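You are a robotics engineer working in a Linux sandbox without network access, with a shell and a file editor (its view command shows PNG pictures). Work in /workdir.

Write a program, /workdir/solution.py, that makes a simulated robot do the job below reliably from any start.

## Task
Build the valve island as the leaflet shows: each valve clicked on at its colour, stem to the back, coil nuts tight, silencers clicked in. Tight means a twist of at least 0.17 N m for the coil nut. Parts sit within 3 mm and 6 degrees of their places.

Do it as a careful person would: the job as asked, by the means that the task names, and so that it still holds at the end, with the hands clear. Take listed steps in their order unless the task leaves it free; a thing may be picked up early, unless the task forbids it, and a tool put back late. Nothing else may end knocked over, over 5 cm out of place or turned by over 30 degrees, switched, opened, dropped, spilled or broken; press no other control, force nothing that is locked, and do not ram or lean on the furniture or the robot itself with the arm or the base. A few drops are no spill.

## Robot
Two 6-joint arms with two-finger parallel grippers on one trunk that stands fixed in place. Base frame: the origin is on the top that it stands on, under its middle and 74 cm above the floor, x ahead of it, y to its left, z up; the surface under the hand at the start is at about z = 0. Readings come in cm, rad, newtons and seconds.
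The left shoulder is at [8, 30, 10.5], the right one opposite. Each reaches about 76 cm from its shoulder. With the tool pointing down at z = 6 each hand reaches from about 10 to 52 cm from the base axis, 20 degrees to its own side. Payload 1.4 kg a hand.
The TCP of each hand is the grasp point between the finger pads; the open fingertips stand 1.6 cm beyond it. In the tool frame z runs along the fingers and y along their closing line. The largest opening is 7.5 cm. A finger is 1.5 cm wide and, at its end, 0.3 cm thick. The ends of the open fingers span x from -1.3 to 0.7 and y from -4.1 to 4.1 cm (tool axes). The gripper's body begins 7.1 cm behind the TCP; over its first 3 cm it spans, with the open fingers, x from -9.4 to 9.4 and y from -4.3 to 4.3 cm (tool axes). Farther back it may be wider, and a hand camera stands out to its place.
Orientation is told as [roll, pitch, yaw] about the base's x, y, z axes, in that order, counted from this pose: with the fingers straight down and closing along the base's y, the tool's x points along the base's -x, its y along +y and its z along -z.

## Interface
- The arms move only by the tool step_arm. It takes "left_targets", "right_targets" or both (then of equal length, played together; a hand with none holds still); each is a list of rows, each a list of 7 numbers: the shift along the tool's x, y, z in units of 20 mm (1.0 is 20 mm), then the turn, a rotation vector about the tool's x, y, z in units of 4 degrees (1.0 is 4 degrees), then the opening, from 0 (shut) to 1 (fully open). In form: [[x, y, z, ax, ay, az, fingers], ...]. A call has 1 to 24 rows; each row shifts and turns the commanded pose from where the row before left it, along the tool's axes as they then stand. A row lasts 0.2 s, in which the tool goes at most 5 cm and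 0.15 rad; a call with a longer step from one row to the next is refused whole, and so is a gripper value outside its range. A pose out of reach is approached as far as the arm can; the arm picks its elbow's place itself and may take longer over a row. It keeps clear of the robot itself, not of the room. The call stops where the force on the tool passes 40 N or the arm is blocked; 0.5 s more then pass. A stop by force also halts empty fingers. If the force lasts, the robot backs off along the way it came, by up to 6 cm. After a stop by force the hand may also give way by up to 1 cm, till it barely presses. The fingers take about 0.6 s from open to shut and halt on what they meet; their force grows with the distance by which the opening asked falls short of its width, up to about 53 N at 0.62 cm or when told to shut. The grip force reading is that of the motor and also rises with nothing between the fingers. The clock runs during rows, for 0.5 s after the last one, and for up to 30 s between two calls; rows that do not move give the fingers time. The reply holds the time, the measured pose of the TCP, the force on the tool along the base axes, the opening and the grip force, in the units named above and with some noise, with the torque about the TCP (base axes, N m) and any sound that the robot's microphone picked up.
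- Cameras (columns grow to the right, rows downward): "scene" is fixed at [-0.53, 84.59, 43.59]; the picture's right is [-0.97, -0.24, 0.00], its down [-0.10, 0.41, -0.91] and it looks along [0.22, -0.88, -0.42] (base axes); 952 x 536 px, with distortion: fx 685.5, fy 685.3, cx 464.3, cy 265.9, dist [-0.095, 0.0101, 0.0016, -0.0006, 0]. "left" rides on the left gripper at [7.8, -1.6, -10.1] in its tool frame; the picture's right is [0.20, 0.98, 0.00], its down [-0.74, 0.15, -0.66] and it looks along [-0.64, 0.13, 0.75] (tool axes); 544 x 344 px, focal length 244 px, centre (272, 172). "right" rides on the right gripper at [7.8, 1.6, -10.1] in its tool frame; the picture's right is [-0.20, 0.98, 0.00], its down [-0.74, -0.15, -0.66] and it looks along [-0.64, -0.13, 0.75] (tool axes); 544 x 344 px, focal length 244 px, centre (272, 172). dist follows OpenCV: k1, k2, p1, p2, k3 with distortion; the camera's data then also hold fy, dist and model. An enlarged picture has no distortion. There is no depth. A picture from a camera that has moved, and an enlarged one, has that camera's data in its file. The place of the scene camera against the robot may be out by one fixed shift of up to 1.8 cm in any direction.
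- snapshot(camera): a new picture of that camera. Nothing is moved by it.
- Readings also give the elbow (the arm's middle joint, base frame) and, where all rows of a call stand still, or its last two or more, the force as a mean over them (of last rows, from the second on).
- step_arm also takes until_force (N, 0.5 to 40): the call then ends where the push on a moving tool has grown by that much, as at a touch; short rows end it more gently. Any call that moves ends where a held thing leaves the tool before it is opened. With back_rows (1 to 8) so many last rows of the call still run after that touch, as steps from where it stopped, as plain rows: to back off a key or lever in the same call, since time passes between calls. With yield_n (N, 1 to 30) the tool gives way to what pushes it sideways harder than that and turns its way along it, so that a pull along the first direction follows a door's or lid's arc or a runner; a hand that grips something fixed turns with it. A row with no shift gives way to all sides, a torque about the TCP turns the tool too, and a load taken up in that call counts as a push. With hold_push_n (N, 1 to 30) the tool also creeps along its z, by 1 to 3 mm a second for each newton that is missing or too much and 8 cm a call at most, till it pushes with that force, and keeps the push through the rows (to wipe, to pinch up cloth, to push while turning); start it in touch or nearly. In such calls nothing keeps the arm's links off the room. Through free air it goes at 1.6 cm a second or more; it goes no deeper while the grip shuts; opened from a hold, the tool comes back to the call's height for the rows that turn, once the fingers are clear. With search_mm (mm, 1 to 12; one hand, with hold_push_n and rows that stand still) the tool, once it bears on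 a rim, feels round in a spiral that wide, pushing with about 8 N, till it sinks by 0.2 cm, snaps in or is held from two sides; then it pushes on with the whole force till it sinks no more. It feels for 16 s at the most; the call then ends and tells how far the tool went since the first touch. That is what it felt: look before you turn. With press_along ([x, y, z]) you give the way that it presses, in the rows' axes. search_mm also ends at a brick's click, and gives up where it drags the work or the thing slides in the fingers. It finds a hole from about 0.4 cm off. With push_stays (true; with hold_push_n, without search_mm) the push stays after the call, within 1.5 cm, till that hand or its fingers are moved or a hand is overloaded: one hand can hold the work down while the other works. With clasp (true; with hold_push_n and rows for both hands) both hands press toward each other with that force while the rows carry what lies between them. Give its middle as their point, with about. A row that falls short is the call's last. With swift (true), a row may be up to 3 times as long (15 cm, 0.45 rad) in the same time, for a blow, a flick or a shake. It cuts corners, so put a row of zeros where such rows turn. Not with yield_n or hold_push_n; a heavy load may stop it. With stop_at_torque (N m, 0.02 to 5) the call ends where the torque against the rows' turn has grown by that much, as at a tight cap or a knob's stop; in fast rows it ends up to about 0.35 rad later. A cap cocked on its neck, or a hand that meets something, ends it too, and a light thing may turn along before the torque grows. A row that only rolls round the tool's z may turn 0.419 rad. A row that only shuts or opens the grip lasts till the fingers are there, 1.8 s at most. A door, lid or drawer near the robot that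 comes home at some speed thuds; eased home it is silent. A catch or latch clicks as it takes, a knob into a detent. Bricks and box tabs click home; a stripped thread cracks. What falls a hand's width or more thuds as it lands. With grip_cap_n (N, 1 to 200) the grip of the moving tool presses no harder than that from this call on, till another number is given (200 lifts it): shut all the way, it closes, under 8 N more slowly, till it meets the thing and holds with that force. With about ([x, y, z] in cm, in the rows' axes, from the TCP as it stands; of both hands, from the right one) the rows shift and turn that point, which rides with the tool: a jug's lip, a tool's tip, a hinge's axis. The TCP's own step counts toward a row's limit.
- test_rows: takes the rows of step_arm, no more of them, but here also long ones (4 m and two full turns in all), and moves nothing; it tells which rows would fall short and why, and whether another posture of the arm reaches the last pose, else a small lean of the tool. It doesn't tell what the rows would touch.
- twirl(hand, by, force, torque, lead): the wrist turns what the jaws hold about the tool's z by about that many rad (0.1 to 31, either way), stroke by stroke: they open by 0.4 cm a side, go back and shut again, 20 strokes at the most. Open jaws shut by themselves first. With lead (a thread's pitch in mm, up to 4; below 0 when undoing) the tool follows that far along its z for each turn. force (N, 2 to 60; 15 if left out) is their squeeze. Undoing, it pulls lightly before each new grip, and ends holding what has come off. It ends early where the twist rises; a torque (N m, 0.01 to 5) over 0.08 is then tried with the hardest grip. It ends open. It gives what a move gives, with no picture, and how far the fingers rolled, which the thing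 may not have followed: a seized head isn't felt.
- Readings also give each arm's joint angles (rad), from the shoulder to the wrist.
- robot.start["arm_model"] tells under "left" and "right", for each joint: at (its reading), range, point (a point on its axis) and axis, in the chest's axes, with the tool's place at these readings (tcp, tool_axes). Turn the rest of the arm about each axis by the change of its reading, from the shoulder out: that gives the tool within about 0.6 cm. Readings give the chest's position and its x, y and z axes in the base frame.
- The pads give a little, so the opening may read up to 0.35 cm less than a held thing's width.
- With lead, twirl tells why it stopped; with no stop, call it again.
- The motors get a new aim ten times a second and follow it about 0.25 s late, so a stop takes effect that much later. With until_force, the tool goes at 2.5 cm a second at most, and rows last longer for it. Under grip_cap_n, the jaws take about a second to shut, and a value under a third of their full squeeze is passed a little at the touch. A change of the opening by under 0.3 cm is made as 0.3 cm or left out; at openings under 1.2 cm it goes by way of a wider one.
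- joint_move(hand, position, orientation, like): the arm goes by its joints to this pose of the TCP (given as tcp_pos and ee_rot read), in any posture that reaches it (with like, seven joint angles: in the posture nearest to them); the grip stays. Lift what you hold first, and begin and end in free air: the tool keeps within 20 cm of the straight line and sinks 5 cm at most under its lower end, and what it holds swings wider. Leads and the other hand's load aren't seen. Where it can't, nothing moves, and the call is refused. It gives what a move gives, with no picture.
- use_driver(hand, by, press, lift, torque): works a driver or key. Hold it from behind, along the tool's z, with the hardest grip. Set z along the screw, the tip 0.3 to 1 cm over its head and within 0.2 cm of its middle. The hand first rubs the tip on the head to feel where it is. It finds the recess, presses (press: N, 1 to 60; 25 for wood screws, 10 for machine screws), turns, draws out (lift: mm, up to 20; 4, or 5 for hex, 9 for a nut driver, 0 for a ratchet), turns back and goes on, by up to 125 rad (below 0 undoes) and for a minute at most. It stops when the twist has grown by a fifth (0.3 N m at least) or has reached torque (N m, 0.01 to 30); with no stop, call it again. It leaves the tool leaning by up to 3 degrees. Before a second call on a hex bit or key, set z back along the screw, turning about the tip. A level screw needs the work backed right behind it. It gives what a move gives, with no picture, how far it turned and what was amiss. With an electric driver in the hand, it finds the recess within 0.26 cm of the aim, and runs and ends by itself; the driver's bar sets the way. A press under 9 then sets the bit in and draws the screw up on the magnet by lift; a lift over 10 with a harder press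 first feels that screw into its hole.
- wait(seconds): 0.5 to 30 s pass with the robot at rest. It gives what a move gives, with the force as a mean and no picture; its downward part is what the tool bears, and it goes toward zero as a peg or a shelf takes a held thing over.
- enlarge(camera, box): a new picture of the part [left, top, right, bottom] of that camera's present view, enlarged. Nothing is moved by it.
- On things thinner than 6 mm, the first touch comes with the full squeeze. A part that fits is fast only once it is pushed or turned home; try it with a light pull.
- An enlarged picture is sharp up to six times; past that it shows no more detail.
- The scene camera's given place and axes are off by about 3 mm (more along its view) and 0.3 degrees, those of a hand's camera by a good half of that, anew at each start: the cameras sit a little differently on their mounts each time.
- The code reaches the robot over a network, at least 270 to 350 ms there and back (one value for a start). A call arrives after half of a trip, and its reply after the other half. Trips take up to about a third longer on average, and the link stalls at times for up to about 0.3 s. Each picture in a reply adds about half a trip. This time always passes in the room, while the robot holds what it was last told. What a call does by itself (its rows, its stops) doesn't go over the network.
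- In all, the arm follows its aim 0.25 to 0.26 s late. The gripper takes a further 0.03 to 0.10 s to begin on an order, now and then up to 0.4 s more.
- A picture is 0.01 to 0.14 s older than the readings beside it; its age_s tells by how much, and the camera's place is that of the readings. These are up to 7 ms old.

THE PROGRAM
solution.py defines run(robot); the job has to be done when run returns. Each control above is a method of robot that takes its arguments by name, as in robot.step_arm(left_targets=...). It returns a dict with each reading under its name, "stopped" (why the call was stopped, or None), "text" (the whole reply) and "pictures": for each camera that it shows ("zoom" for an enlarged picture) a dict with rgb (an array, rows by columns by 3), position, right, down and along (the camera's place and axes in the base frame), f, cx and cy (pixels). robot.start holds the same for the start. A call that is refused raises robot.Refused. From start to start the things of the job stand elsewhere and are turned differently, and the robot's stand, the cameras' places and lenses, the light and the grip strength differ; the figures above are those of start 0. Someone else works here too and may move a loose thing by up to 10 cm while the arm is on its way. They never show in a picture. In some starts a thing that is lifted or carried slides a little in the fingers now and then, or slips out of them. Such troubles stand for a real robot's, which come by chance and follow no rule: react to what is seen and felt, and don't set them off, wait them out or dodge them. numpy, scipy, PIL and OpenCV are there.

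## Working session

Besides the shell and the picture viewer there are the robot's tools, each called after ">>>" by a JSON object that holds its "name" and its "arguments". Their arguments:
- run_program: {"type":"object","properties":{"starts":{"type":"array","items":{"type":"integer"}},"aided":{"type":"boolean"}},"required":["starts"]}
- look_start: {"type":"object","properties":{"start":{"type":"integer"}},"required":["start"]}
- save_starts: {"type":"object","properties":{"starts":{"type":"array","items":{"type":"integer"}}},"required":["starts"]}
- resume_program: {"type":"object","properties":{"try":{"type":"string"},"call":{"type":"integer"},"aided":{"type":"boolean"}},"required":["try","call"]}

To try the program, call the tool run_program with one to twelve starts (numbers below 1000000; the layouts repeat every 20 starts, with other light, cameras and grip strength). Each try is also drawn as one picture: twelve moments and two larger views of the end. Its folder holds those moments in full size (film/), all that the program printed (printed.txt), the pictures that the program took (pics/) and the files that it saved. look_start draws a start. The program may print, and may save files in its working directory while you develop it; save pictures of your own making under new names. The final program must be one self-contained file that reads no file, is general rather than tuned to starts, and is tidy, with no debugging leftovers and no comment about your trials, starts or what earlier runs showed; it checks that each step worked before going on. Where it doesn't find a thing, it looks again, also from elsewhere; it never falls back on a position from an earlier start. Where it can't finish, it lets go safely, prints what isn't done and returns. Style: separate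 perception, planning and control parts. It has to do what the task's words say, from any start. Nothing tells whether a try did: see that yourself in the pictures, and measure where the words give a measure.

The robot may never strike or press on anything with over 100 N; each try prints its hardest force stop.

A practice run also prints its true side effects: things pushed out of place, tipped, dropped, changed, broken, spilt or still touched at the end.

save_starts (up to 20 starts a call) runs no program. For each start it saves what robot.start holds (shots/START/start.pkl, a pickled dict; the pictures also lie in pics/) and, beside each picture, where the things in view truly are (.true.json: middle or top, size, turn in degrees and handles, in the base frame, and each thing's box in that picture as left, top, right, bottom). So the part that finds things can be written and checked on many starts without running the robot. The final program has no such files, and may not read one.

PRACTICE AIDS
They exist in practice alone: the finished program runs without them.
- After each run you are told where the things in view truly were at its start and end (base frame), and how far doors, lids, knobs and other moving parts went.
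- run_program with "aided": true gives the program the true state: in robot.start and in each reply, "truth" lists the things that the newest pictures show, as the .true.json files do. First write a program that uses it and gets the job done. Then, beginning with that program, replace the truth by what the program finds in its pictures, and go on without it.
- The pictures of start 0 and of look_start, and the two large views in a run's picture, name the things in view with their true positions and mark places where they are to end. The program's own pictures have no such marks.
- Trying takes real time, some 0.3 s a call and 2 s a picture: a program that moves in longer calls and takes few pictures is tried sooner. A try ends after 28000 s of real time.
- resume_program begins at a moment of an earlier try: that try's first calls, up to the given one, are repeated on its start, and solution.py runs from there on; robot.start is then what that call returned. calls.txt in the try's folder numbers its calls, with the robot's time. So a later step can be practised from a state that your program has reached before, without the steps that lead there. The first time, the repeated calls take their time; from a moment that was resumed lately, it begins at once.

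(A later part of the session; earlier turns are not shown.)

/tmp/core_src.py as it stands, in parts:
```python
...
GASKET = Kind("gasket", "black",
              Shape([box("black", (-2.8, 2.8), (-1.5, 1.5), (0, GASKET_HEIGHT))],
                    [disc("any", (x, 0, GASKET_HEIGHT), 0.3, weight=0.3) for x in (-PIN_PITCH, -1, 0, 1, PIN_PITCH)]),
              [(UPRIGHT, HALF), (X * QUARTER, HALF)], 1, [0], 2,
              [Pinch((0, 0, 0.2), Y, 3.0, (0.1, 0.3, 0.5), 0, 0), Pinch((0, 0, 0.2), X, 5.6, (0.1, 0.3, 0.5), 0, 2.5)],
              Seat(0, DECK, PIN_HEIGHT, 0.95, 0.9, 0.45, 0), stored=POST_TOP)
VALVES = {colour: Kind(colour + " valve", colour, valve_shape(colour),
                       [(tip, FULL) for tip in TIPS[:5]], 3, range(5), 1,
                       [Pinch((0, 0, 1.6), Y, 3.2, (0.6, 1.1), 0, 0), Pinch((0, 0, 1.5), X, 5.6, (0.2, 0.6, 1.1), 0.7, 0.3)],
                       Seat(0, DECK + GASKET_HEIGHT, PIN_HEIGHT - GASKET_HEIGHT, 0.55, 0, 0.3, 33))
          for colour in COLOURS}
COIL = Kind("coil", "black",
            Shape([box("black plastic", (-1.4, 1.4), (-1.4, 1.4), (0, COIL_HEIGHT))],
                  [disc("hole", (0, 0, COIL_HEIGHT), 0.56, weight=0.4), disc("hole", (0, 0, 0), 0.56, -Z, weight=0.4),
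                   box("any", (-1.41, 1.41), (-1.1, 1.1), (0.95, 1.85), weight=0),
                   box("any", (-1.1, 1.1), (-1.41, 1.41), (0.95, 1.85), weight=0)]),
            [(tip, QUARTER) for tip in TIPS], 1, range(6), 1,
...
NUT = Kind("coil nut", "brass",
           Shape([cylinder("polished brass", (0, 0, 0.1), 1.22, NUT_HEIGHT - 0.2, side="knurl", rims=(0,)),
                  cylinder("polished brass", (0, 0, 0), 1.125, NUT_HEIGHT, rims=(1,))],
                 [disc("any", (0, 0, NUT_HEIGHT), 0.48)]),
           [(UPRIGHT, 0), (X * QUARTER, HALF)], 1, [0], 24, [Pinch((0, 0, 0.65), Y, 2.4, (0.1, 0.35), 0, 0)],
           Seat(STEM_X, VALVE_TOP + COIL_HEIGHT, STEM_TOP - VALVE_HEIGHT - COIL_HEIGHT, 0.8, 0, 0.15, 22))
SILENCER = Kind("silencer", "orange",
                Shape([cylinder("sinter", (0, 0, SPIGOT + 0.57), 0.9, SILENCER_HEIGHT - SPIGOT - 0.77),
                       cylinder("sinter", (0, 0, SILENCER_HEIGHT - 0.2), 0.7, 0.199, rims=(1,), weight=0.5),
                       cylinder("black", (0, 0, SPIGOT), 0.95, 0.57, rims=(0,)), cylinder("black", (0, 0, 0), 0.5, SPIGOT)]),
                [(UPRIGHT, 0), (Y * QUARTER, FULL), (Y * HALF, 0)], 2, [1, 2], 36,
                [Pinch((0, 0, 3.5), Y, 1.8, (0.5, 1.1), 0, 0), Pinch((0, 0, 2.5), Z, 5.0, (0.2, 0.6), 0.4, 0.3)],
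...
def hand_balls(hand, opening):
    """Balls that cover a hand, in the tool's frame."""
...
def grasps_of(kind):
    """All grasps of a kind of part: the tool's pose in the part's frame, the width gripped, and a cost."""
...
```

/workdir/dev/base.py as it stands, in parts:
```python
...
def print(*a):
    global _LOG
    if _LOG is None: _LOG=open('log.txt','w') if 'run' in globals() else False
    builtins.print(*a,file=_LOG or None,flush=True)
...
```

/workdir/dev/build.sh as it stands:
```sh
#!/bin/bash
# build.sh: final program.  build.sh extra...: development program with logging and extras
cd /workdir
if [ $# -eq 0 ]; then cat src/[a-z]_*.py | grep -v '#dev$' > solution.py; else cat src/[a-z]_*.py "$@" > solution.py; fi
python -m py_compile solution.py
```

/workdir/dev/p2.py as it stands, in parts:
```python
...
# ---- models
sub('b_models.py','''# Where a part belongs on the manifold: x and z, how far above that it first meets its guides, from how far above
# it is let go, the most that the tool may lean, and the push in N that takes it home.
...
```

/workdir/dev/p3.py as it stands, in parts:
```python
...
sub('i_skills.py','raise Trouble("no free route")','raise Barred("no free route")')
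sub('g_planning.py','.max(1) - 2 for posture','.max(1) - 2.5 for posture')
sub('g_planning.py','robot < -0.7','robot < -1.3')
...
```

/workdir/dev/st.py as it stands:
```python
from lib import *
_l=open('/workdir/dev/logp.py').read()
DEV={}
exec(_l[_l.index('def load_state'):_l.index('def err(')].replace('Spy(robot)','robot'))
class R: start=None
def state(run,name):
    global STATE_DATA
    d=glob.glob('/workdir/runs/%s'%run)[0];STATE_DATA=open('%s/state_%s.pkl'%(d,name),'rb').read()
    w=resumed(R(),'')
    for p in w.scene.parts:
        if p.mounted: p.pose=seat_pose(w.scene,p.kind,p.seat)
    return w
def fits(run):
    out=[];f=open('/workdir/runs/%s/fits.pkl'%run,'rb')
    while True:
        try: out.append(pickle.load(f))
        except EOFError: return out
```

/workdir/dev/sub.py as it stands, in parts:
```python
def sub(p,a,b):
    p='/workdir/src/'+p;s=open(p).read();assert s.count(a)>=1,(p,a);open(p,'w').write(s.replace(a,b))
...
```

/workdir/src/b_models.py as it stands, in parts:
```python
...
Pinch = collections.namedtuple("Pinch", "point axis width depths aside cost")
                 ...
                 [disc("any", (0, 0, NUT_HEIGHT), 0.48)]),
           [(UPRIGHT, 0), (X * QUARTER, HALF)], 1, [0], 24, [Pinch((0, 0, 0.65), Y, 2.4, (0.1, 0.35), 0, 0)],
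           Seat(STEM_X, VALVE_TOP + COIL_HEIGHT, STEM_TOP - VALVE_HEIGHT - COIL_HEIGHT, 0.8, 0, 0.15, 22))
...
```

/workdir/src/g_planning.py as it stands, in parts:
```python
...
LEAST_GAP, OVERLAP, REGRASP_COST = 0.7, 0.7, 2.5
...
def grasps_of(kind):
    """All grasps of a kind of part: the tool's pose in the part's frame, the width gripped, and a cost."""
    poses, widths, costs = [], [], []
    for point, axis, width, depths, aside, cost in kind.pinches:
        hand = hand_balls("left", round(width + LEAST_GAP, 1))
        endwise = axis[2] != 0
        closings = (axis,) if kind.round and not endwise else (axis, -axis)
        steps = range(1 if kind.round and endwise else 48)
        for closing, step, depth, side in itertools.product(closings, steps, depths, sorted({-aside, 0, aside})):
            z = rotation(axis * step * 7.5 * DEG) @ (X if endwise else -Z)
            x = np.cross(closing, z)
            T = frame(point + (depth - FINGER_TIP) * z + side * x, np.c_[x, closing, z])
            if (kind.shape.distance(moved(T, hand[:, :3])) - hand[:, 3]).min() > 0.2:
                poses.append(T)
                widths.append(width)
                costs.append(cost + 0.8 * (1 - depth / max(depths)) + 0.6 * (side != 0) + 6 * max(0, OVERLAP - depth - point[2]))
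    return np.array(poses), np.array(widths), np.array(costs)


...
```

```bash
cd /workdir/dev; cat > g10.py <<'E'
from rp import *
cover=hand_balls('left',3.0)
for kind in (COIL,VALVES['red'],NUT,SILENCER,GASKET):
    G,W,C=grasps_of(kind);print(kind.name,len(G))
    for i,(rest,_) in enumerate(kind.rests[:3]):
        T=rest@G;low=(T[:,2,:3]@cover[:,:3].T+T[:,2,3:]-cover[:,3]).min(1);tilt=np.degrees(np.arctan2(T[:,2,0],-T[:,2,2]));k=(low>.04)&(np.abs(T[:,2,1])<.2)&(np.abs(tilt)<70)
        print('  rest',i,{int(round(t)):round(low[k&(np.abs(tilt-t)<1)].max(),1).item() for t in np.unique(np.round(tilt[k],1)) if abs(t)>28})
E
python g10.py
```

```text
coil 336
  rest 0 {-30: 1.1, 38: 0.7}
  rest 1 {-30: 1.1, 38: 0.7}
  rest 2 {-30: 1.1, 38: 0.7}
red valve 146
  rest 0 {-52: 0.1, -30: 1.4, 30: 1.3}
  rest 1 {38: 1.0}
  rest 2 {38: 1.0}
coil nut 96
  rest 0 {-45: 0.2, -38: 0.2, -30: 0.3, 30: 0.2, 38: 0.1}
  rest 1 {}
silencer 70
  rest 0 {-52: 2.0, -45: 2.7, -38: 2.7, -30: 2.8, 30: 2.7, 38: 2.7, 45: 1.2}
  rest 1 {-45: 0.2, -38: 0.2, -30: 0.2, 30: 0.2, 38: 0.1}
  rest 2 {-45: 0.7}
gasket 472
  rest 0 {}
  rest 1 {-52: 0.2, -45: 1.0, -38: 1.1, -30: 1.1, 30: 1.1, 38: 1.0}
```

```bash
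cd /workdir/dev; cat > p4.py <<'E'
from sub import *
sub('g_planning.py','hand = hand_balls("left", round(width + LEAST_GAP, 1))','hand = hand_balls("left", round(width + 2 * LEAST_GAP, 1))')
sub('b_models.py','[Pinch((0, 0, 0.65), Y, 2.4, (0.1, 0.35), 0, 0)]','[Pinch((0, 0, 0.65), Y, 2.4, (-0.15, 0.1, 0.35), 0, 0)]')
E
python p4.py; python g10.py; python g9.py | grep -v -E "^\[|^ \[|np.float" | cut -c1-100
```

```text
coil 1152
  rest 0 {-52: 0.5, -45: 1.2, -38: 1.2, -30: 1.1, 30: 1.1, 38: 1.1}
  rest 1 {-52: 0.5, -45: 1.2, -38: 1.2, -30: 1.1, 30: 1.1, 38: 1.1}
  rest 2 {-52: 0.5, -45: 1.2, -38: 1.2, -30: 1.1, 30: 1.1, 38: 1.1}
red valve 1056
  rest 0 {-52: 0.7, -45: 1.4, -38: 1.4, -30: 1.4, 30: 1.3, 38: 1.3}
  rest 1 {-52: 0.8, -45: 1.5, -38: 1.5, -30: 1.5, 30: 1.4, 38: 1.4}
  rest 2 {-52: 0.8, -45: 1.5, -38: 1.5, -30: 1.5, 30: 1.4, 38: 1.4}
coil nut 144
  rest 0 {-45: 0.3, -38: 0.4, -30: 0.5, 30: 0.4, 38: 0.3}
  rest 1 {}
silencer 108
  rest 0 {-52: 2.0, -45: 2.7, -38: 2.7, -30: 2.8, 30: 2.7, 38: 2.7, 45: 1.2}
  rest 1 {-45: 0.2, -38: 0.2, -30: 0.2, 30: 0.2, 38: 0.1}
  rest 2 {-45: 0.7, -38: 0.7, -30: 0.8, 30: 0.7, 38: 0.7}
gasket 576
  rest 0 {}
  rest 1 {-52: 0.2, -45: 1.0, -38: 1.1, -30: 1.1, 30: 1.1, 38: 1.0}
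start nodes 143 79 all 226739
total 9.4 3.1s
    left [39.5  7.9  1.4] zaxis [0.6 0.8 0. ] tilt 0 0.0
    left [39.   8.4  1.4] zaxis [0.3 0.9 0. ] tilt 0 0.0
    left [39.   8.4  1.4] zaxis [0.3 0.9 0. ] tilt 37 1.5
    left [14.  -8.3  0. ] zaxis [0. 0. 1.] tilt 52 1.7
    left [14.  -8.3  0. ] zaxis [0. 0. 1.] tilt 7 0.1
    left [30.2  3.5  6. ] zaxis [0. 0. 1.] tilt 7 1.1
start nodes 143 79 all 229019
total 9.4 2.8s
    left [39.5  7.9  1.4] zaxis [0.6 0.8 0. ] tilt 0 0.0
    left [39.3  8.3  1.4] zaxis [0.2 1.  0. ] tilt 0 0.0
    left [39.3  8.3  1.4] zaxis [0.2 1.  0. ] tilt 52 1.7
    left [23.  23.2  0. ] zaxis [0. 0. 1.] tilt 37 1.5
    left [23.  23.2  0. ] zaxis [0. 0. 1.] tilt 7 0.1
    left [30.2  3.5  6. ] zaxis [0. 0. 1.] tilt 7 1.1
start nodes 143 79 all 230691
total 9.4 3.0s
    left [39.5  7.9  1.4] zaxis [0.6 0.8 0. ] tilt 0 0.0
    left [39.   3.9  1.4] zaxis [0.3 0.9 0. ] tilt 0 0.0
    left [39.   3.9  1.4] zaxis [0.3 0.9 0. ] tilt 37 1.5
    left [36.5 20.2  0. ] zaxis [0. 0. 1.] tilt 52 1.7
    left [36.5 20.2  0. ] zaxis [0. 0. 1.] tilt 7 0.1
    left [30.2  3.5  6. ] zaxis [0. 0. 1.] tilt 7 1.1
start nodes 143 79 all 223291
total 9.5 3.6s
    left [39.5  7.9  1.4] zaxis [0.6 0.8 0. ] tilt 8 0.1
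    left [19.8 -8.4  1.4] zaxis [ 0.2 -1.   0. ] tilt 7 0.1
    right [19.8 -8.4  1.4] zaxis [ 0.2 -1.   0. ] tilt 37 1.5
    right [38.  23.2  0. ] zaxis [0. 0. 1.] tilt 52 1.7
    left [38.  23.2  0. ] zaxis [0. 0. 1.] tilt 7 0.1
    left [30.2  3.5  6. ] zaxis [0. 0. 1.] tilt 7 1.1
start nodes 184 120 all 226892
total 13.7 2.6s
    left [40.3  9.1  2.8] zaxis [ 0.  0. -1.] tilt 52 2.7
    left [21.7 15.6  1.4] zaxis [-0.2 -1.   0. ] tilt 37 1.5
    right [21.7 15.6  1.4] zaxis [-0.2 -1.   0. ] tilt 52 1.7
    right [ 15.5 -14.3   0. ] zaxis [0. 0. 1.] tilt 37 1.5
    left [ 15.5 -14.3   0. ] zaxis [0. 0. 1.] tilt 7 0.2
    left [30.2  3.5  6. ] zaxis [0. 0. 1.] tilt 7 1.1
start nodes 184 120 all 241788
total 1.5 1.9s
    left [40.3  9.1  0. ] zaxis [-0. -0.  1.] tilt 8 0.1
    left [30.2  3.5  6. ] zaxis [0. 0. 1.] tilt 7 1.4
start nodes 41 41 all 225245
total 7.9 1.7s
    left [41.5  8.3  1.4] zaxis [-0.8  0.6 -0. ] tilt 52 2.7
    left [11.   9.7  0. ] zaxis [0. 0. 1.] tilt 37 1.5
    left [11.   9.7  0. ] zaxis [0. 0. 1.] tilt 7 0.1
    left [30.2  3.5  6. ] zaxis [0. 0. 1.] tilt 7 1.1
start nodes 41 41 all 227917
total 9.5 2.3s
    left [39.1  9.9  1.4] zaxis [ 0.8 -0.6  0. ] tilt 7 0.1
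    left [22.7 14.9  1.4] zaxis [-0.9 -0.5  0. ] tilt 7 0.1
    left [22.7 14.9  1.4] zaxis [-0.9 -0.5  0. ] tilt 37 1.5
    left [39.5  5.2  0. ] zaxis [0. 0. 1.] tilt 52 1.7
    left [39.5  5.2  0. ] zaxis [0. 0. 1.] tilt 7 0.1
    left [30.2  3.5  6. ] zaxis [0. 0. 1.] tilt 7 1.1
start nodes 288 0 all 153197
total inf 3.1s
```

```bash
cd /workdir; dev/build.sh dev/logp.py
```

```text
(no output)
```

>>> {"name": "run_program", "arguments": {"starts": [105,109,112,113,114,115,116,117,118,119,120,121], "aided": true}}

```text
start 105: the program ran to its end; ended at 2192 s after 917 calls; force stops 0; side effects: none; picture: runs/053_start105/film.png
truly, at the start (base frame, cm): black gasket middle [43.2, 3.8, 1.6], turned -90.0 degrees; black gasket middle [43.2, -2.2, 1.6], turned -90.0 degrees; solenoid coil middle [31.7, -27.1, 1.4], turned 38.0 degrees; black gasket middle [43.2, -8.2, 1.6], turned -90.0 degrees; solenoid coil middle [32.7, -5.0, 1.4], turned -157.0 degrees; red valve middle [35.9, -10.7, 3.4], turned -89.0 degrees; coil nut middle [37.6, 24.3, 0.7], turned -37.0 degrees; blue valve middle [33.4, 3.1, 1.6], turned -151.0 degrees; coil nut middle [43.0, 13.0, 0.7], turned 48.0 degrees; silencer middle [43.2, -14.2, 2.9], turned -90.0 degrees; silencer middle [46.9, -17.7, 0.9], turned 81.0 degrees; valve ball middle [38.7, 31.0, 2.1], turned -90.0 degrees; valve ball middle [38.7, 35.4, 2.1], turned -90.0 degrees; red gasket middle [38.7, 40.4, 1.6], turned -90.0 degrees; red gasket middle [38.7, 46.2, 1.6], turned -90.0 degrees; valve head body middle [24.9, 40.0, 3.3], turned -90.0 degrees
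truly, at the end (base frame, cm): black gasket middle [24.2, -13.0, 2.8], turned -90.0 degrees; solenoid coil middle [25.2, -7.3, 7.4], turned -91.0 degrees; black gasket middle [24.2, -7.2, 2.8], turned -90.0 degrees; solenoid coil middle [25.2, -1.5, 7.4], turned -91.0 degrees; black gasket middle [24.2, -1.4, 2.8], turned -91.0 degrees; solenoid coil middle [25.2, -13.0, 7.4], turned -90.0 degrees; red valve middle [24.2, -1.4, 6.4], turned -91.0 degrees; coil nut middle [25.2, -13.0, 9.4], turned 151.0 degrees; yellow valve middle [24.2, -7.2, 6.4], turned -91.0 degrees; coil nut middle [25.2, -1.4, 9.5], turned -1.0 degrees; blue valve middle [24.2, -13.0, 6.4], turned -91.0 degrees; coil nut middle [25.2, -7.2, 9.5], turned 140.0 degrees; silencer middle [24.2, -18.0, 3.7], turned -41.0 degrees; silencer middle [24.2, 3.6, 3.7], turned 28.0 degrees; baffle nut middle [20.7, -57.0, 9.4], turned -90.0 degrees; filter bowl middle [20.7, -57.0, 8.2], turned -90.0 degrees
The valve island is built.

start 109: the program ran to its end; ended at 2077 s after 885 calls; force stops 0; side effects: none; picture: runs/053_start109/film.png
truly, at the start (base frame, cm): black gasket middle [48.2, 8.8, 1.6], turned -90.0 degrees; black gasket middle [48.2, 2.8, 1.6], turned -90.0 degrees; solenoid coil middle [23.2, -22.2, 1.4], turned -114.0 degrees; black gasket middle [48.2, -3.2, 1.6], turned -90.0 degrees; solenoid coil middle [28.8, -21.6, 1.4], turned -100.0 degrees; red valve middle [40.6, -5.2, 1.6], turned 167.0 degrees; yellow valve middle [38.4, 13.8, 1.6], turned 97.0 degrees; coil nut middle [24.3, 23.6, 0.7], turned -73.0 degrees; blue valve middle [41.5, 3.9, 1.6], turned -55.0 degrees; coil nut middle [40.1, 27.5, 0.7], turned -48.0 degrees; silencer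 middle [48.2, -9.2, 2.9], turned -90.0 degrees; silencer middle [43.5, -14.8, 0.9], turned -130.0 degrees; valve ball middle [43.7, 36.0, 2.1], turned -90.0 degrees; valve ball middle [43.7, 40.4, 2.1], turned -90.0 degrees; red gasket middle [43.7, 45.4, 1.6], turned -90.0 degrees; new element middle [25.7, -39.0, 1.7], turned -90.0 degrees
truly, at the end (base frame, cm): solenoid coil middle [30.2, 3.6, 7.4], turned -91.0 degrees; black gasket middle [29.2, -8.0, 2.8], turned -90.0 degrees; solenoid coil middle [30.2, -2.2, 7.4], turned -91.0 degrees; black gasket middle [29.2, 3.6, 2.8], turned -90.0 degrees; solenoid coil middle [30.2, -8.0, 7.4], turned -91.0 degrees; red valve middle [29.2, 3.6, 6.4], turned -91.0 degrees; coil nut middle [30.2, -8.0, 9.4], turned -59.0 degrees; yellow valve middle [29.2, -2.2, 6.4], turned -91.0 degrees; coil nut middle [30.2, 3.6, 9.5], turned -42.0 degrees; blue valve middle [29.2, -8.0, 6.4], turned -91.0 degrees; coil nut middle [30.2, -2.2, 9.4], turned -9.0 degrees; silencer middle [29.2, -13.0, 3.7], turned -41.0 degrees; silencer middle [29.2, 8.6, 3.7], turned 171.0 degrees; baffle nut middle [25.7, -52.0, 9.4], turned -90.0 degrees; filter bowl middle [25.7, -52.0, 8.2], turned -90.0 degrees; bowl guard middle [25.7, -52.0, 7.7], turned -90.0 degrees
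The valve island is built.

start 112: the program ran to its end; ended at 2006 s after 884 calls; force stops 0; side effects: none; picture: runs/053_start112/film.png
truly, at the start (base frame, cm): black gasket middle [48.2, 8.8, 1.6], turned -90.0 degrees; solenoid coil middle [13.7, -13.8, 1.4], turned 102.0 degrees; black gasket middle [48.2, 2.8, 1.6], turned -90.0 degrees; solenoid coil middle [38.4, -16.2, 1.4], turned -39.0 degrees; black gasket middle [48.3, -3.1, 1.6], turned -92.0 degrees; solenoid coil middle [31.9, -21.5, 1.4], turned -108.0 degrees; red valve middle [37.2, -7.8, 1.6], turned -144.0 degrees; yellow valve middle [34.5, 13.2, 3.4], turned -71.0 degrees; coil nut middle [35.7, 21.0, 0.7], turned -80.0 degrees; blue valve middle [38.3, 2.3, 1.6], turned 50.0 degrees; coil nut middle [45.3, 18.5, 0.7], turned -14.0 degrees; silencer middle [48.2, -9.2, 2.9], turned -90.0 degrees; silencer middle [48.2, -14.2, 2.9], turned -90.0 degrees; valve ball middle [43.7, 36.0, 2.1], turned -90.0 degrees; valve ball middle [43.7, 40.4, 2.1], turned -90.0 degrees; red gasket middle [43.7, 45.4, 1.6], turned -90.0 degrees
truly, at the end (base frame, cm): black gasket middle [29.2, -2.2, 2.8], turned -91.0 degrees; solenoid coil middle [30.2, 3.6, 7.4], turned -92.0 degrees; black gasket middle [29.2, 3.6, 2.8], turned -90.0 degrees; solenoid coil middle [30.2, -2.2, 7.4], turned -90.0 degrees; black gasket middle [29.2, -8.0, 2.8], turned -90.0 degrees; solenoid coil middle [30.2, -8.1, 7.4], turned -91.0 degrees; red valve middle [29.2, 3.6, 6.4], turned -91.0 degrees; coil nut middle [30.2, -8.0, 9.5], turned -158.0 degrees; yellow valve middle [29.2, -2.2, 6.4], turned -91.0 degrees; coil nut middle [30.2, -2.2, 9.5], turned -4.0 degrees; blue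 valve middle [29.2, -8.0, 6.4], turned -91.0 degrees; coil nut middle [30.2, 3.6, 9.5], turned -114.0 degrees; silencer middle [29.2, 8.6, 3.7], turned -71.0 degrees; silencer middle [29.2, -13.0, 3.7], turned -30.0 degrees; filter bowl middle [25.7, -52.0, 8.2], turned -90.0 degrees; bowl guard middle [25.7, -52.0, 7.7], turned -90.0 degrees
The valve island is built.

start 113: the program ran to its end; ended at 2222 s after 966 calls; force stops 0; side effects: none; picture: runs/053_start113/film.png
truly, at the start (base frame, cm): black gasket middle [48.2, 8.8, 1.6], turned -90.0 degrees; solenoid coil middle [34.4, -20.9, 1.4], turned -83.0 degrees; black gasket middle [48.2, 2.8, 1.6], turned -90.0 degrees; black gasket middle [48.2, -3.2, 1.6], turned -90.0 degrees; solenoid coil middle [42.7, -18.8, 1.4], turned 166.0 degrees; red valve middle [35.3, -9.6, 1.6], turned 118.0 degrees; coil nut middle [22.1, 18.5, 0.7], turned -160.0 degrees; yellow valve middle [40.0, 14.6, 3.4], turned -113.0 degrees; coil nut middle [23.3, 10.6, 0.7], turned -27.0 degrees; blue valve middle [38.9, 5.3, 1.6], turned -105.0 degrees; coil nut middle [46.4, 20.8, 0.7], turned 136.0 degrees; silencer middle [51.9, -12.0, 0.9], turned -92.0 degrees; silencer middle [48.2, -14.2, 2.9], turned -90.0 degrees; valve ball middle [43.7, 36.0, 2.1], turned -90.0 degrees; valve ball middle [43.7, 40.4, 2.1], turned -90.0 degrees; red gasket middle [43.7, 45.4, 1.6], turned -90.0 degrees
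truly, at the end (base frame, cm): black gasket middle [29.2, 3.6, 2.8], turned -90.0 degrees; solenoid coil middle [30.2, -8.0, 7.4], turned -90.0 degrees; black gasket middle [29.2, -2.2, 2.8], turned -90.0 degrees; solenoid coil middle [30.2, 3.6, 7.4], turned -91.0 degrees; black gasket middle [29.2, -8.0, 2.8], turned -91.0 degrees; solenoid coil middle [30.2, -2.3, 7.4], turned -91.0 degrees; red valve middle [29.2, 3.6, 6.4], turned -91.0 degrees; coil nut middle [30.2, 3.6, 9.5], turned -91.0 degrees; yellow valve middle [29.2, -2.2, 6.4], turned -91.0 degrees; coil nut middle [30.2, -8.0, 9.4], turned -161.0 degrees; blue valve middle [29.2, -8.0, 6.4], turned -91.0 degrees; coil nut middle [30.2, -2.2, 9.5], turned 89.0 degrees; silencer middle [29.2, 8.6, 3.7], turned -15.0 degrees; silencer middle [29.2, -13.0, 3.7], turned 99.0 degrees; baffle nut middle [25.7, -52.0, 9.4], turned -90.0 degrees; filter bowl middle [25.7, -52.0, 8.2], turned -90.0 degrees
The valve island is built.

start 114: the program ran to its end; ended at 2418 s after 1080 calls; force stops 0; side effects: none; picture: runs/053_start114/film.png
truly, at the start (base frame, cm): black gasket middle [48.2, 23.8, 1.6], turned -90.0 degrees; black gasket middle [48.4, 17.7, 1.6], turned -90.0 degrees; solenoid coil middle [38.9, -7.8, 1.4], turned 59.0 degrees; black gasket middle [48.2, 11.8, 1.6], turned -90.0 degrees; solenoid coil middle [33.2, -3.0, 1.4], turned -118.0 degrees; red valve middle [41.1, 7.4, 1.6], turned -59.0 degrees; coil nut middle [11.8, 20.6, 0.7], turned -138.0 degrees; yellow valve middle [32.5, 32.0, 3.4], turned -72.0 degrees; coil nut middle [20.7, 34.6, 0.7], turned 166.0 degrees; blue valve middle [37.8, 17.7, 1.6], turned 173.0 degrees; coil nut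 middle [46.8, 36.0, 0.7], turned -121.0 degrees; silencer middle [48.2, 5.8, 2.9], turned -90.0 degrees; silencer middle [43.4, 1.3, 0.9], turned 55.0 degrees; air filter leaflet middle [52.6, -39.0, 13.3], turned -90.0 degrees; valve ball middle [43.7, 51.0, 2.1], turned -90.0 degrees; valve island leaflet middle [62.7, 12.8, 13.3], turned -89.0 degrees
truly, at the end (base frame, cm): black gasket middle [29.2, 18.6, 2.8], turned -91.0 degrees; solenoid coil middle [30.2, 18.6, 7.4], turned -91.0 degrees; black gasket middle [29.2, 7.0, 2.8], turned -90.0 degrees; solenoid coil middle [30.2, 12.8, 7.4], turned -91.0 degrees; black gasket middle [29.2, 12.8, 2.8], turned 90.0 degrees; solenoid coil middle [30.2, 7.0, 7.4], turned -92.0 degrees; red valve middle [29.2, 18.6, 6.4], turned -91.0 degrees; coil nut middle [30.2, 7.0, 9.5], turned -133.0 degrees; yellow valve middle [29.2, 12.8, 6.4], turned -90.0 degrees; coil nut middle [30.2, 12.8, 9.5], turned -174.0 degrees; blue valve middle [29.2, 7.0, 6.4], turned -91.0 degrees; coil nut middle [30.2, 18.6, 9.5], turned -111.0 degrees; silencer middle [29.2, 23.6, 3.7], turned -149.0 degrees; silencer middle [29.2, 2.0, 3.7], turned -58.0 degrees; baffle nut middle [25.7, -37.0, 9.4], turned -90.0 degrees; filter bowl middle [25.7, -37.0, 8.2], turned -90.0 degrees
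The valve island is built.

start 115: the program ran to its end; ended at 1919 s after 824 calls; force stops 0; side effects: none; picture: runs/053_start115/film.png
truly, at the start (base frame, cm): black gasket middle [48.2, 18.8, 1.6], turned -90.0 degrees; solenoid coil middle [37.1, -0.4, 1.4], turned 12.0 degrees; black gasket middle [48.2, 12.8, 1.6], turned -90.0 degrees; solenoid coil middle [22.9, -7.1, 1.4], turned 79.0 degrees; black gasket middle [48.2, 6.8, 1.6], turned -90.0 degrees; solenoid coil middle [42.6, -4.2, 1.4], turned 165.0 degrees; red valve middle [37.8, 4.7, 3.4], turned -89.0 degrees; coil nut middle [25.6, 36.6, 0.7], turned 89.0 degrees; yellow valve middle [40.8, 25.9, 3.4], turned -103.0 degrees; coil nut middle [30.9, 31.2, 0.7], turned 59.0 degrees; blue valve middle [37.4, 15.9, 1.6], turned -85.0 degrees; coil nut middle [51.8, 36.3, 0.7], turned -156.0 degrees; silencer middle [48.2, 0.8, 2.9], turned -90.0 degrees; silencer middle [48.2, -4.2, 2.9], turned -90.0 degrees; new element middle [25.7, -29.0, 1.7], turned -90.0 degrees; air filter leaflet middle [52.6, -44.0, 13.3], turned -90.0 degrees
truly, at the end (base frame, cm): black gasket middle [29.2, 7.8, 2.8], turned -90.0 degrees; solenoid coil middle [30.2, 13.6, 7.4], turned -90.0 degrees; black gasket middle [29.2, 13.6, 2.8], turned -90.0 degrees; solenoid coil middle [30.2, 7.8, 7.4], turned -90.0 degrees; black gasket middle [29.2, 2.0, 2.8], turned -91.0 degrees; solenoid coil middle [30.2, 2.0, 7.4], turned -92.0 degrees; red valve middle [29.2, 13.6, 6.4], turned -91.0 degrees; coil nut middle [30.2, 13.6, 9.4], turned -20.0 degrees; yellow valve middle [29.2, 7.8, 6.4], turned -91.0 degrees; coil nut middle [30.2, 7.8, 9.4], turned -25.0 degrees; blue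 valve middle [29.2, 2.0, 6.4], turned -91.0 degrees; coil nut middle [30.2, 2.0, 9.4], turned 72.0 degrees; silencer middle [29.2, 18.6, 3.7], turned 100.0 degrees; silencer middle [29.2, -3.0, 3.7], turned -30.0 degrees; baffle nut middle [25.7, -42.0, 9.4], turned -90.0 degrees; filter bowl middle [25.7, -42.0, 8.2], turned -90.0 degrees
The valve island is built.

start 116: the program ran to its end; ended at 3848 s after 2058 calls; force stops 0; side effects: none; picture: runs/053_start116/film.png
truly, at the start (base frame, cm): black gasket middle [48.2, 18.8, 1.6], turned -90.0 degrees; solenoid coil middle [18.1, -9.2, 1.4], turned -173.0 degrees; black gasket middle [48.2, 12.8, 1.6], turned -90.0 degrees; solenoid coil middle [31.2, -10.6, 1.4], turned 11.0 degrees; black gasket middle [48.2, 6.8, 1.6], turned -90.0 degrees; solenoid coil middle [40.3, -1.2, 1.4], turned -23.0 degrees; red valve middle [37.4, 7.0, 1.6], turned 33.0 degrees; coil nut middle [27.4, 27.4, 0.7], turned 75.0 degrees; yellow valve middle [37.5, 20.4, 3.4], turned -84.0 degrees; coil nut middle [22.2, 19.2, 0.7], turned -92.0 degrees; blue valve middle [39.8, 13.5, 3.4], turned -89.0 degrees; coil nut middle [39.4, 25.2, 0.7], turned 80.0 degrees; silencer middle [54.0, 2.8, 0.9], turned 4.0 degrees; silencer middle [50.2, -11.4, 0.9], turned 47.0 degrees; air filter leaflet middle [52.6, -44.0, 13.3], turned -90.0 degrees; valve ball middle [43.7, 46.0, 2.1], turned -90.0 degrees
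truly, at the end (base frame, cm): black gasket middle [29.2, 13.6, 2.8], turned -90.0 degrees; solenoid coil middle [30.3, 13.6, 7.4], turned -91.0 degrees; black gasket middle [29.2, 7.8, 2.8], turned -90.0 degrees; solenoid coil middle [30.2, 2.0, 7.4], turned -91.0 degrees; solenoid coil middle [30.3, 7.8, 7.4], turned -91.0 degrees; red valve middle [29.2, 13.6, 6.4], turned -91.0 degrees; coil nut middle [30.3, 7.8, 9.5], turned -41.0 degrees; yellow valve middle [29.2, 7.8, 6.4], turned -90.0 degrees; coil nut middle [30.3, 2.0, 9.5], turned 78.0 degrees; blue valve middle [29.2, 2.0, 6.4], turned -91.0 degrees; coil nut middle [30.3, 13.6, 9.5], turned 4.0 degrees; silencer middle [54.0, 2.8, 0.9], turned 4.0 degrees; silencer middle [19.1, -4.5, 2.5], turned -32.0 degrees; baffle nut middle [25.7, -42.0, 9.4], turned -90.0 degrees; filter bowl middle [25.7, -42.0, 8.2], turned -90.0 degrees; bowl guard middle [25.7, -42.0, 7.7], turned -90.0 degrees
Not done: the silencer does not go on; not mounted: 2 x silencer

start 117: the program ran to its end; ended at 1998 s after 871 calls; force stops 0; side effects: none; picture: runs/053_start117/film.png
truly, at the start (base frame, cm): black gasket middle [43.2, 13.8, 1.6], turned -90.0 degrees; solenoid coil middle [30.2, -19.6, 1.4], turned 27.0 degrees; black gasket middle [43.2, 7.8, 1.6], turned -90.0 degrees; solenoid coil middle [29.6, -25.4, 1.4], turned 66.0 degrees; black gasket middle [43.2, 1.8, 1.6], turned -90.0 degrees; solenoid coil middle [23.6, -19.1, 1.4], turned 31.0 degrees; red valve middle [32.2, 0.9, 1.6], turned 121.0 degrees; yellow valve middle [33.3, 20.7, 1.6], turned 28.0 degrees; coil nut middle [14.2, 22.1, 0.7], turned 54.0 degrees; blue valve middle [30.8, 13.5, 3.4], turned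 -92.0 degrees; coil nut middle [23.5, 26.3, 0.7], turned -124.0 degrees; silencer middle [38.8, -6.4, 0.9], turned -111.0 degrees; silencer middle [42.2, -13.4, 0.9], turned -115.0 degrees; valve ball middle [38.7, 41.0, 2.1], turned -90.0 degrees; new element middle [20.7, -34.0, 1.7], turned -90.0 degrees; valve ball middle [38.7, 45.4, 2.1], turned -90.0 degrees
truly, at the end (base frame, cm): black gasket middle [24.2, -3.0, 2.8], turned -91.0 degrees; solenoid coil middle [25.2, 8.6, 7.4], turned -90.0 degrees; black gasket middle [24.2, 2.8, 2.8], turned -90.0 degrees; solenoid coil middle [25.2, 2.8, 7.4], turned -91.0 degrees; black gasket middle [24.2, 8.6, 2.8], turned -90.0 degrees; solenoid coil middle [25.2, -3.1, 7.4], turned -89.0 degrees; red valve middle [24.2, 8.6, 6.4], turned -91.0 degrees; coil nut middle [25.2, 2.8, 9.5], turned -167.0 degrees; yellow valve middle [24.2, 2.8, 6.4], turned -91.0 degrees; coil nut middle [25.2, -3.0, 9.5], turned 94.0 degrees; blue valve middle [24.2, -3.0, 6.4], turned -91.0 degrees; coil nut middle [25.2, 8.6, 9.4], turned 136.0 degrees; silencer middle [24.2, -8.0, 3.7], turned -51.0 degrees; silencer middle [24.2, 13.6, 3.7], turned 75.0 degrees; baffle nut middle [20.7, -47.0, 9.4], turned -90.0 degrees; filter bowl middle [20.7, -47.0, 8.2], turned -90.0 degrees
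The valve island is built.

start 118: the program ran to its end; ended at 2087 s after 881 calls; force stops 0; side effects: none; picture: runs/053_start118/film.png
truly, at the start (base frame, cm): black gasket middle [43.2, 18.8, 1.6], turned -90.0 degrees; solenoid coil middle [22.6, -14.9, 1.4], turned -174.0 degrees; black gasket middle [43.2, 12.8, 1.6], turned -90.0 degrees; solenoid coil middle [21.7, -9.0, 1.4], turned 164.0 degrees; black gasket middle [43.2, 6.8, 1.6], turned -90.0 degrees; solenoid coil middle [29.1, -9.8, 1.4], turned -65.0 degrees; red valve middle [32.0, 3.6, 1.6], turned 58.0 degrees; coil nut middle [14.6, 26.8, 0.7], turned -61.0 degrees; yellow valve middle [32.9, 23.0, 1.6], turned 1.0 degrees; coil nut middle [39.2, 32.3, 0.7], turned -136.0 degrees; blue valve middle [33.8, 13.1, 1.6], turned -173.0 degrees; coil nut middle [25.9, 34.0, 0.7], turned 172.0 degrees; silencer middle [43.2, 0.8, 2.9], turned -90.0 degrees; silencer middle [29.6, -16.7, 0.9], turned -66.0 degrees; new element middle [20.7, -29.0, 1.7], turned -90.0 degrees; filter bowl middle [20.7, -42.0, 8.2], turned -90.0 degrees
truly, at the end (base frame, cm): black gasket middle [24.2, 2.0, 2.8], turned -90.0 degrees; solenoid coil middle [25.2, 2.0, 7.4], turned -91.0 degrees; black gasket middle [24.2, 7.8, 2.8], turned -91.0 degrees; solenoid coil middle [25.2, 7.8, 7.4], turned -91.0 degrees; black gasket middle [24.2, 13.6, 2.8], turned -90.0 degrees; solenoid coil middle [25.2, 13.6, 7.4], turned -91.0 degrees; red valve middle [24.2, 13.6, 6.4], turned -91.0 degrees; coil nut middle [25.2, 2.0, 9.4], turned -75.0 degrees; yellow valve middle [24.2, 7.8, 6.4], turned -91.0 degrees; coil nut middle [25.2, 7.8, 9.5], turned 113.0 degrees; blue valve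 middle [24.2, 2.0, 6.4], turned -91.0 degrees; coil nut middle [25.2, 13.6, 9.5], turned 62.0 degrees; silencer middle [24.2, 18.6, 3.7], turned -149.0 degrees; silencer middle [24.2, -3.0, 3.7], turned -56.0 degrees; baffle nut middle [20.7, -42.0, 9.4], turned -90.0 degrees; filter bowl middle [20.7, -42.0, 8.2], turned -90.0 degrees
The valve island is built.

start 119: the program ran to its end; ended at 2220 s after 992 calls; force stops 0; side effects: none; picture: runs/053_start119/film.png
truly, at the start (base frame, cm): black gasket middle [48.2, 8.8, 1.6], turned -90.0 degrees; solenoid coil middle [15.0, -16.9, 1.4], turned 118.0 degrees; black gasket middle [48.2, 2.8, 1.6], turned -90.0 degrees; solenoid coil middle [35.8, -22.7, 1.4], turned -105.0 degrees; black gasket middle [48.2, -3.2, 1.6], turned -90.0 degrees; solenoid coil middle [35.8, -14.8, 1.4], turned 89.0 degrees; red valve middle [37.6, -3.2, 1.6], turned -77.0 degrees; yellow valve middle [31.3, 18.5, 1.6], turned -120.0 degrees; coil nut middle [44.7, 25.6, 0.7], turned 164.0 degrees; blue valve middle [39.6, 5.1, 3.4], turned -72.0 degrees; coil nut middle [38.5, 19.1, 0.7], turned 86.0 degrees; silencer middle [43.5, -11.2, 0.9], turned -133.0 degrees; silencer middle [48.2, -14.2, 2.9], turned -90.0 degrees; valve ball middle [43.7, 36.0, 2.1], turned -90.0 degrees; valve ball middle [43.7, 40.4, 2.1], turned -90.0 degrees; red gasket middle [43.7, 45.4, 1.6], turned -90.0 degrees
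truly, at the end (base frame, cm): black gasket middle [29.2, 3.6, 2.8], turned -91.0 degrees; solenoid coil middle [30.2, 3.6, 7.4], turned -91.0 degrees; black gasket middle [29.2, -2.2, 2.8], turned -91.0 degrees; solenoid coil middle [30.2, -8.1, 7.4], turned -90.0 degrees; black gasket middle [29.2, -8.0, 2.8], turned -90.0 degrees; solenoid coil middle [30.1, -2.2, 7.4], turned -91.0 degrees; red valve middle [29.2, 3.6, 6.4], turned -91.0 degrees; coil nut middle [30.1, -2.2, 9.5], turned 154.0 degrees; yellow valve middle [29.2, -2.2, 6.4], turned -91.0 degrees; coil nut middle [30.2, 3.6, 9.4], turned 147.0 degrees; blue valve middle [29.2, -8.0, 6.4], turned -91.0 degrees; coil nut middle [30.2, -8.0, 9.5], turned -98.0 degrees; silencer middle [29.2, -13.0, 3.7], turned 124.0 degrees; silencer middle [29.2, 8.6, 3.7], turned -37.0 degrees; baffle nut middle [25.7, -52.0, 9.4], turned -90.0 degrees; filter bowl middle [25.7, -52.0, 8.2], turned -90.0 degrees
The valve island is built.

start 120: the program ran to its end; ended at 1976 s after 827 calls; force stops 0; side effects: none; picture: runs/053_start120/film.png
truly, at the start (base frame, cm): black gasket middle [43.2, 23.8, 1.6], turned -90.0 degrees; solenoid coil middle [15.9, -12.4, 1.4], turned -139.0 degrees; black gasket middle [43.2, 17.8, 1.6], turned -90.0 degrees; solenoid coil middle [15.8, -4.1, 1.4], turned 40.0 degrees; black gasket middle [43.2, 11.8, 1.6], turned -90.0 degrees; solenoid coil middle [29.4, -5.6, 1.4], turned -143.0 degrees; red valve middle [33.6, 9.7, 1.6], turned -39.0 degrees; coil nut middle [17.9, 30.4, 0.7], turned 109.0 degrees; yellow valve middle [32.9, 33.0, 3.4], turned -93.0 degrees; coil nut middle [13.6, 20.4, 0.7], turned -145.0 degrees; blue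 valve middle [32.9, 25.1, 1.6], turned 129.0 degrees; coil nut middle [31.5, 40.2, 0.7], turned -71.0 degrees; silencer middle [43.2, 5.8, 2.9], turned -90.0 degrees; silencer middle [43.2, 0.8, 2.9], turned -90.0 degrees; baffle nut middle [20.7, -37.0, 9.4], turned -90.0 degrees; filter bowl middle [20.7, -37.0, 8.2], turned -90.0 degrees
truly, at the end (base frame, cm): black gasket middle [24.2, 12.8, 2.8], turned -90.0 degrees; solenoid coil middle [25.1, 18.5, 7.4], turned -92.0 degrees; black gasket middle [24.2, 7.0, 2.8], turned -90.0 degrees; solenoid coil middle [25.2, 7.0, 7.4], turned -93.0 degrees; black gasket middle [24.2, 18.6, 2.8], turned -90.0 degrees; solenoid coil middle [25.2, 12.8, 7.4], turned -91.0 degrees; red valve middle [24.2, 18.6, 6.4], turned -91.0 degrees; coil nut middle [25.2, 7.0, 9.4], turned 48.0 degrees; yellow valve middle [24.2, 12.8, 6.4], turned -91.0 degrees; coil nut middle [25.2, 12.8, 9.5], turned -151.0 degrees; blue valve middle [24.2, 7.0, 6.4], turned -91.0 degrees; coil nut middle [25.2, 18.6, 9.5], turned 1.0 degrees; silencer middle [24.2, 23.6, 3.7], turned 89.0 degrees; silencer middle [24.2, 2.0, 3.7], turned 92.0 degrees; bowl guard middle [20.7, -37.0, 7.7], turned -90.0 degrees; scrap tray middle [21.7, -53.5, 1.5], turned -90.0 degrees
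The valve island is built.

start 121: the program ran to its end; ended at 2044 s after 889 calls; force stops 0; side effects: none; picture: runs/053_start121/film.png
truly, at the start (base frame, cm): black gasket middle [43.3, 28.5, 1.6], turned -88.0 degrees; solenoid coil middle [10.0, 13.9, 1.4], turned -28.0 degrees; black gasket middle [43.2, 22.8, 1.6], turned -90.0 degrees; solenoid coil middle [20.7, 3.6, 1.4], turned -113.0 degrees; black gasket middle [43.2, 16.8, 1.6], turned -90.0 degrees; solenoid coil middle [23.4, -1.2, 1.4], turned -88.0 degrees; red valve middle [33.2, 10.2, 3.4], turned -89.0 degrees; yellow valve middle [31.0, 34.4, 1.6], turned -100.0 degrees; coil nut middle [19.2, 45.3, 0.7], turned 67.0 degrees; blue valve middle [33.7, 19.5, 1.6], turned 50.0 degrees; coil nut middle [31.8, 42.7, 0.7], turned 66.0 degrees; silencer middle [43.2, 10.8, 2.9], turned -90.0 degrees; silencer middle [39.3, 5.3, 0.9], turned -106.0 degrees; filter bowl middle [20.7, -32.0, 8.2], turned -90.0 degrees; bowl guard middle [20.7, -32.0, 7.7], turned -90.0 degrees; swirl ring middle [20.7, -32.0, 4.8], turned -90.0 degrees
truly, at the end (base frame, cm): black gasket middle [24.2, 23.6, 2.8], turned -90.0 degrees; solenoid coil middle [25.2, 17.8, 7.4], turned -90.0 degrees; black gasket middle [24.2, 17.8, 2.8], turned -90.0 degrees; solenoid coil middle [25.2, 23.6, 7.4], turned -90.0 degrees; black gasket middle [24.2, 12.0, 2.8], turned -90.0 degrees; solenoid coil middle [25.3, 12.0, 7.4], turned -90.0 degrees; red valve middle [24.2, 23.6, 6.4], turned -91.0 degrees; coil nut middle [25.2, 23.6, 9.4], turned 93.0 degrees; yellow valve middle [24.2, 17.8, 6.4], turned -91.0 degrees; coil nut middle [25.2, 17.8, 9.4], turned -9.0 degrees; blue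 valve middle [24.2, 12.0, 6.4], turned -91.0 degrees; coil nut middle [25.2, 12.0, 9.4], turned 48.0 degrees; silencer middle [24.2, 28.6, 3.7], turned 71.0 degrees; silencer middle [24.2, 7.0, 3.7], turned -48.0 degrees; filter bowl middle [20.7, -32.0, 8.2], turned -90.0 degrees; bowl guard middle [20.7, -32.0, 7.7], turned -90.0 degrees
The valve island is built.
```

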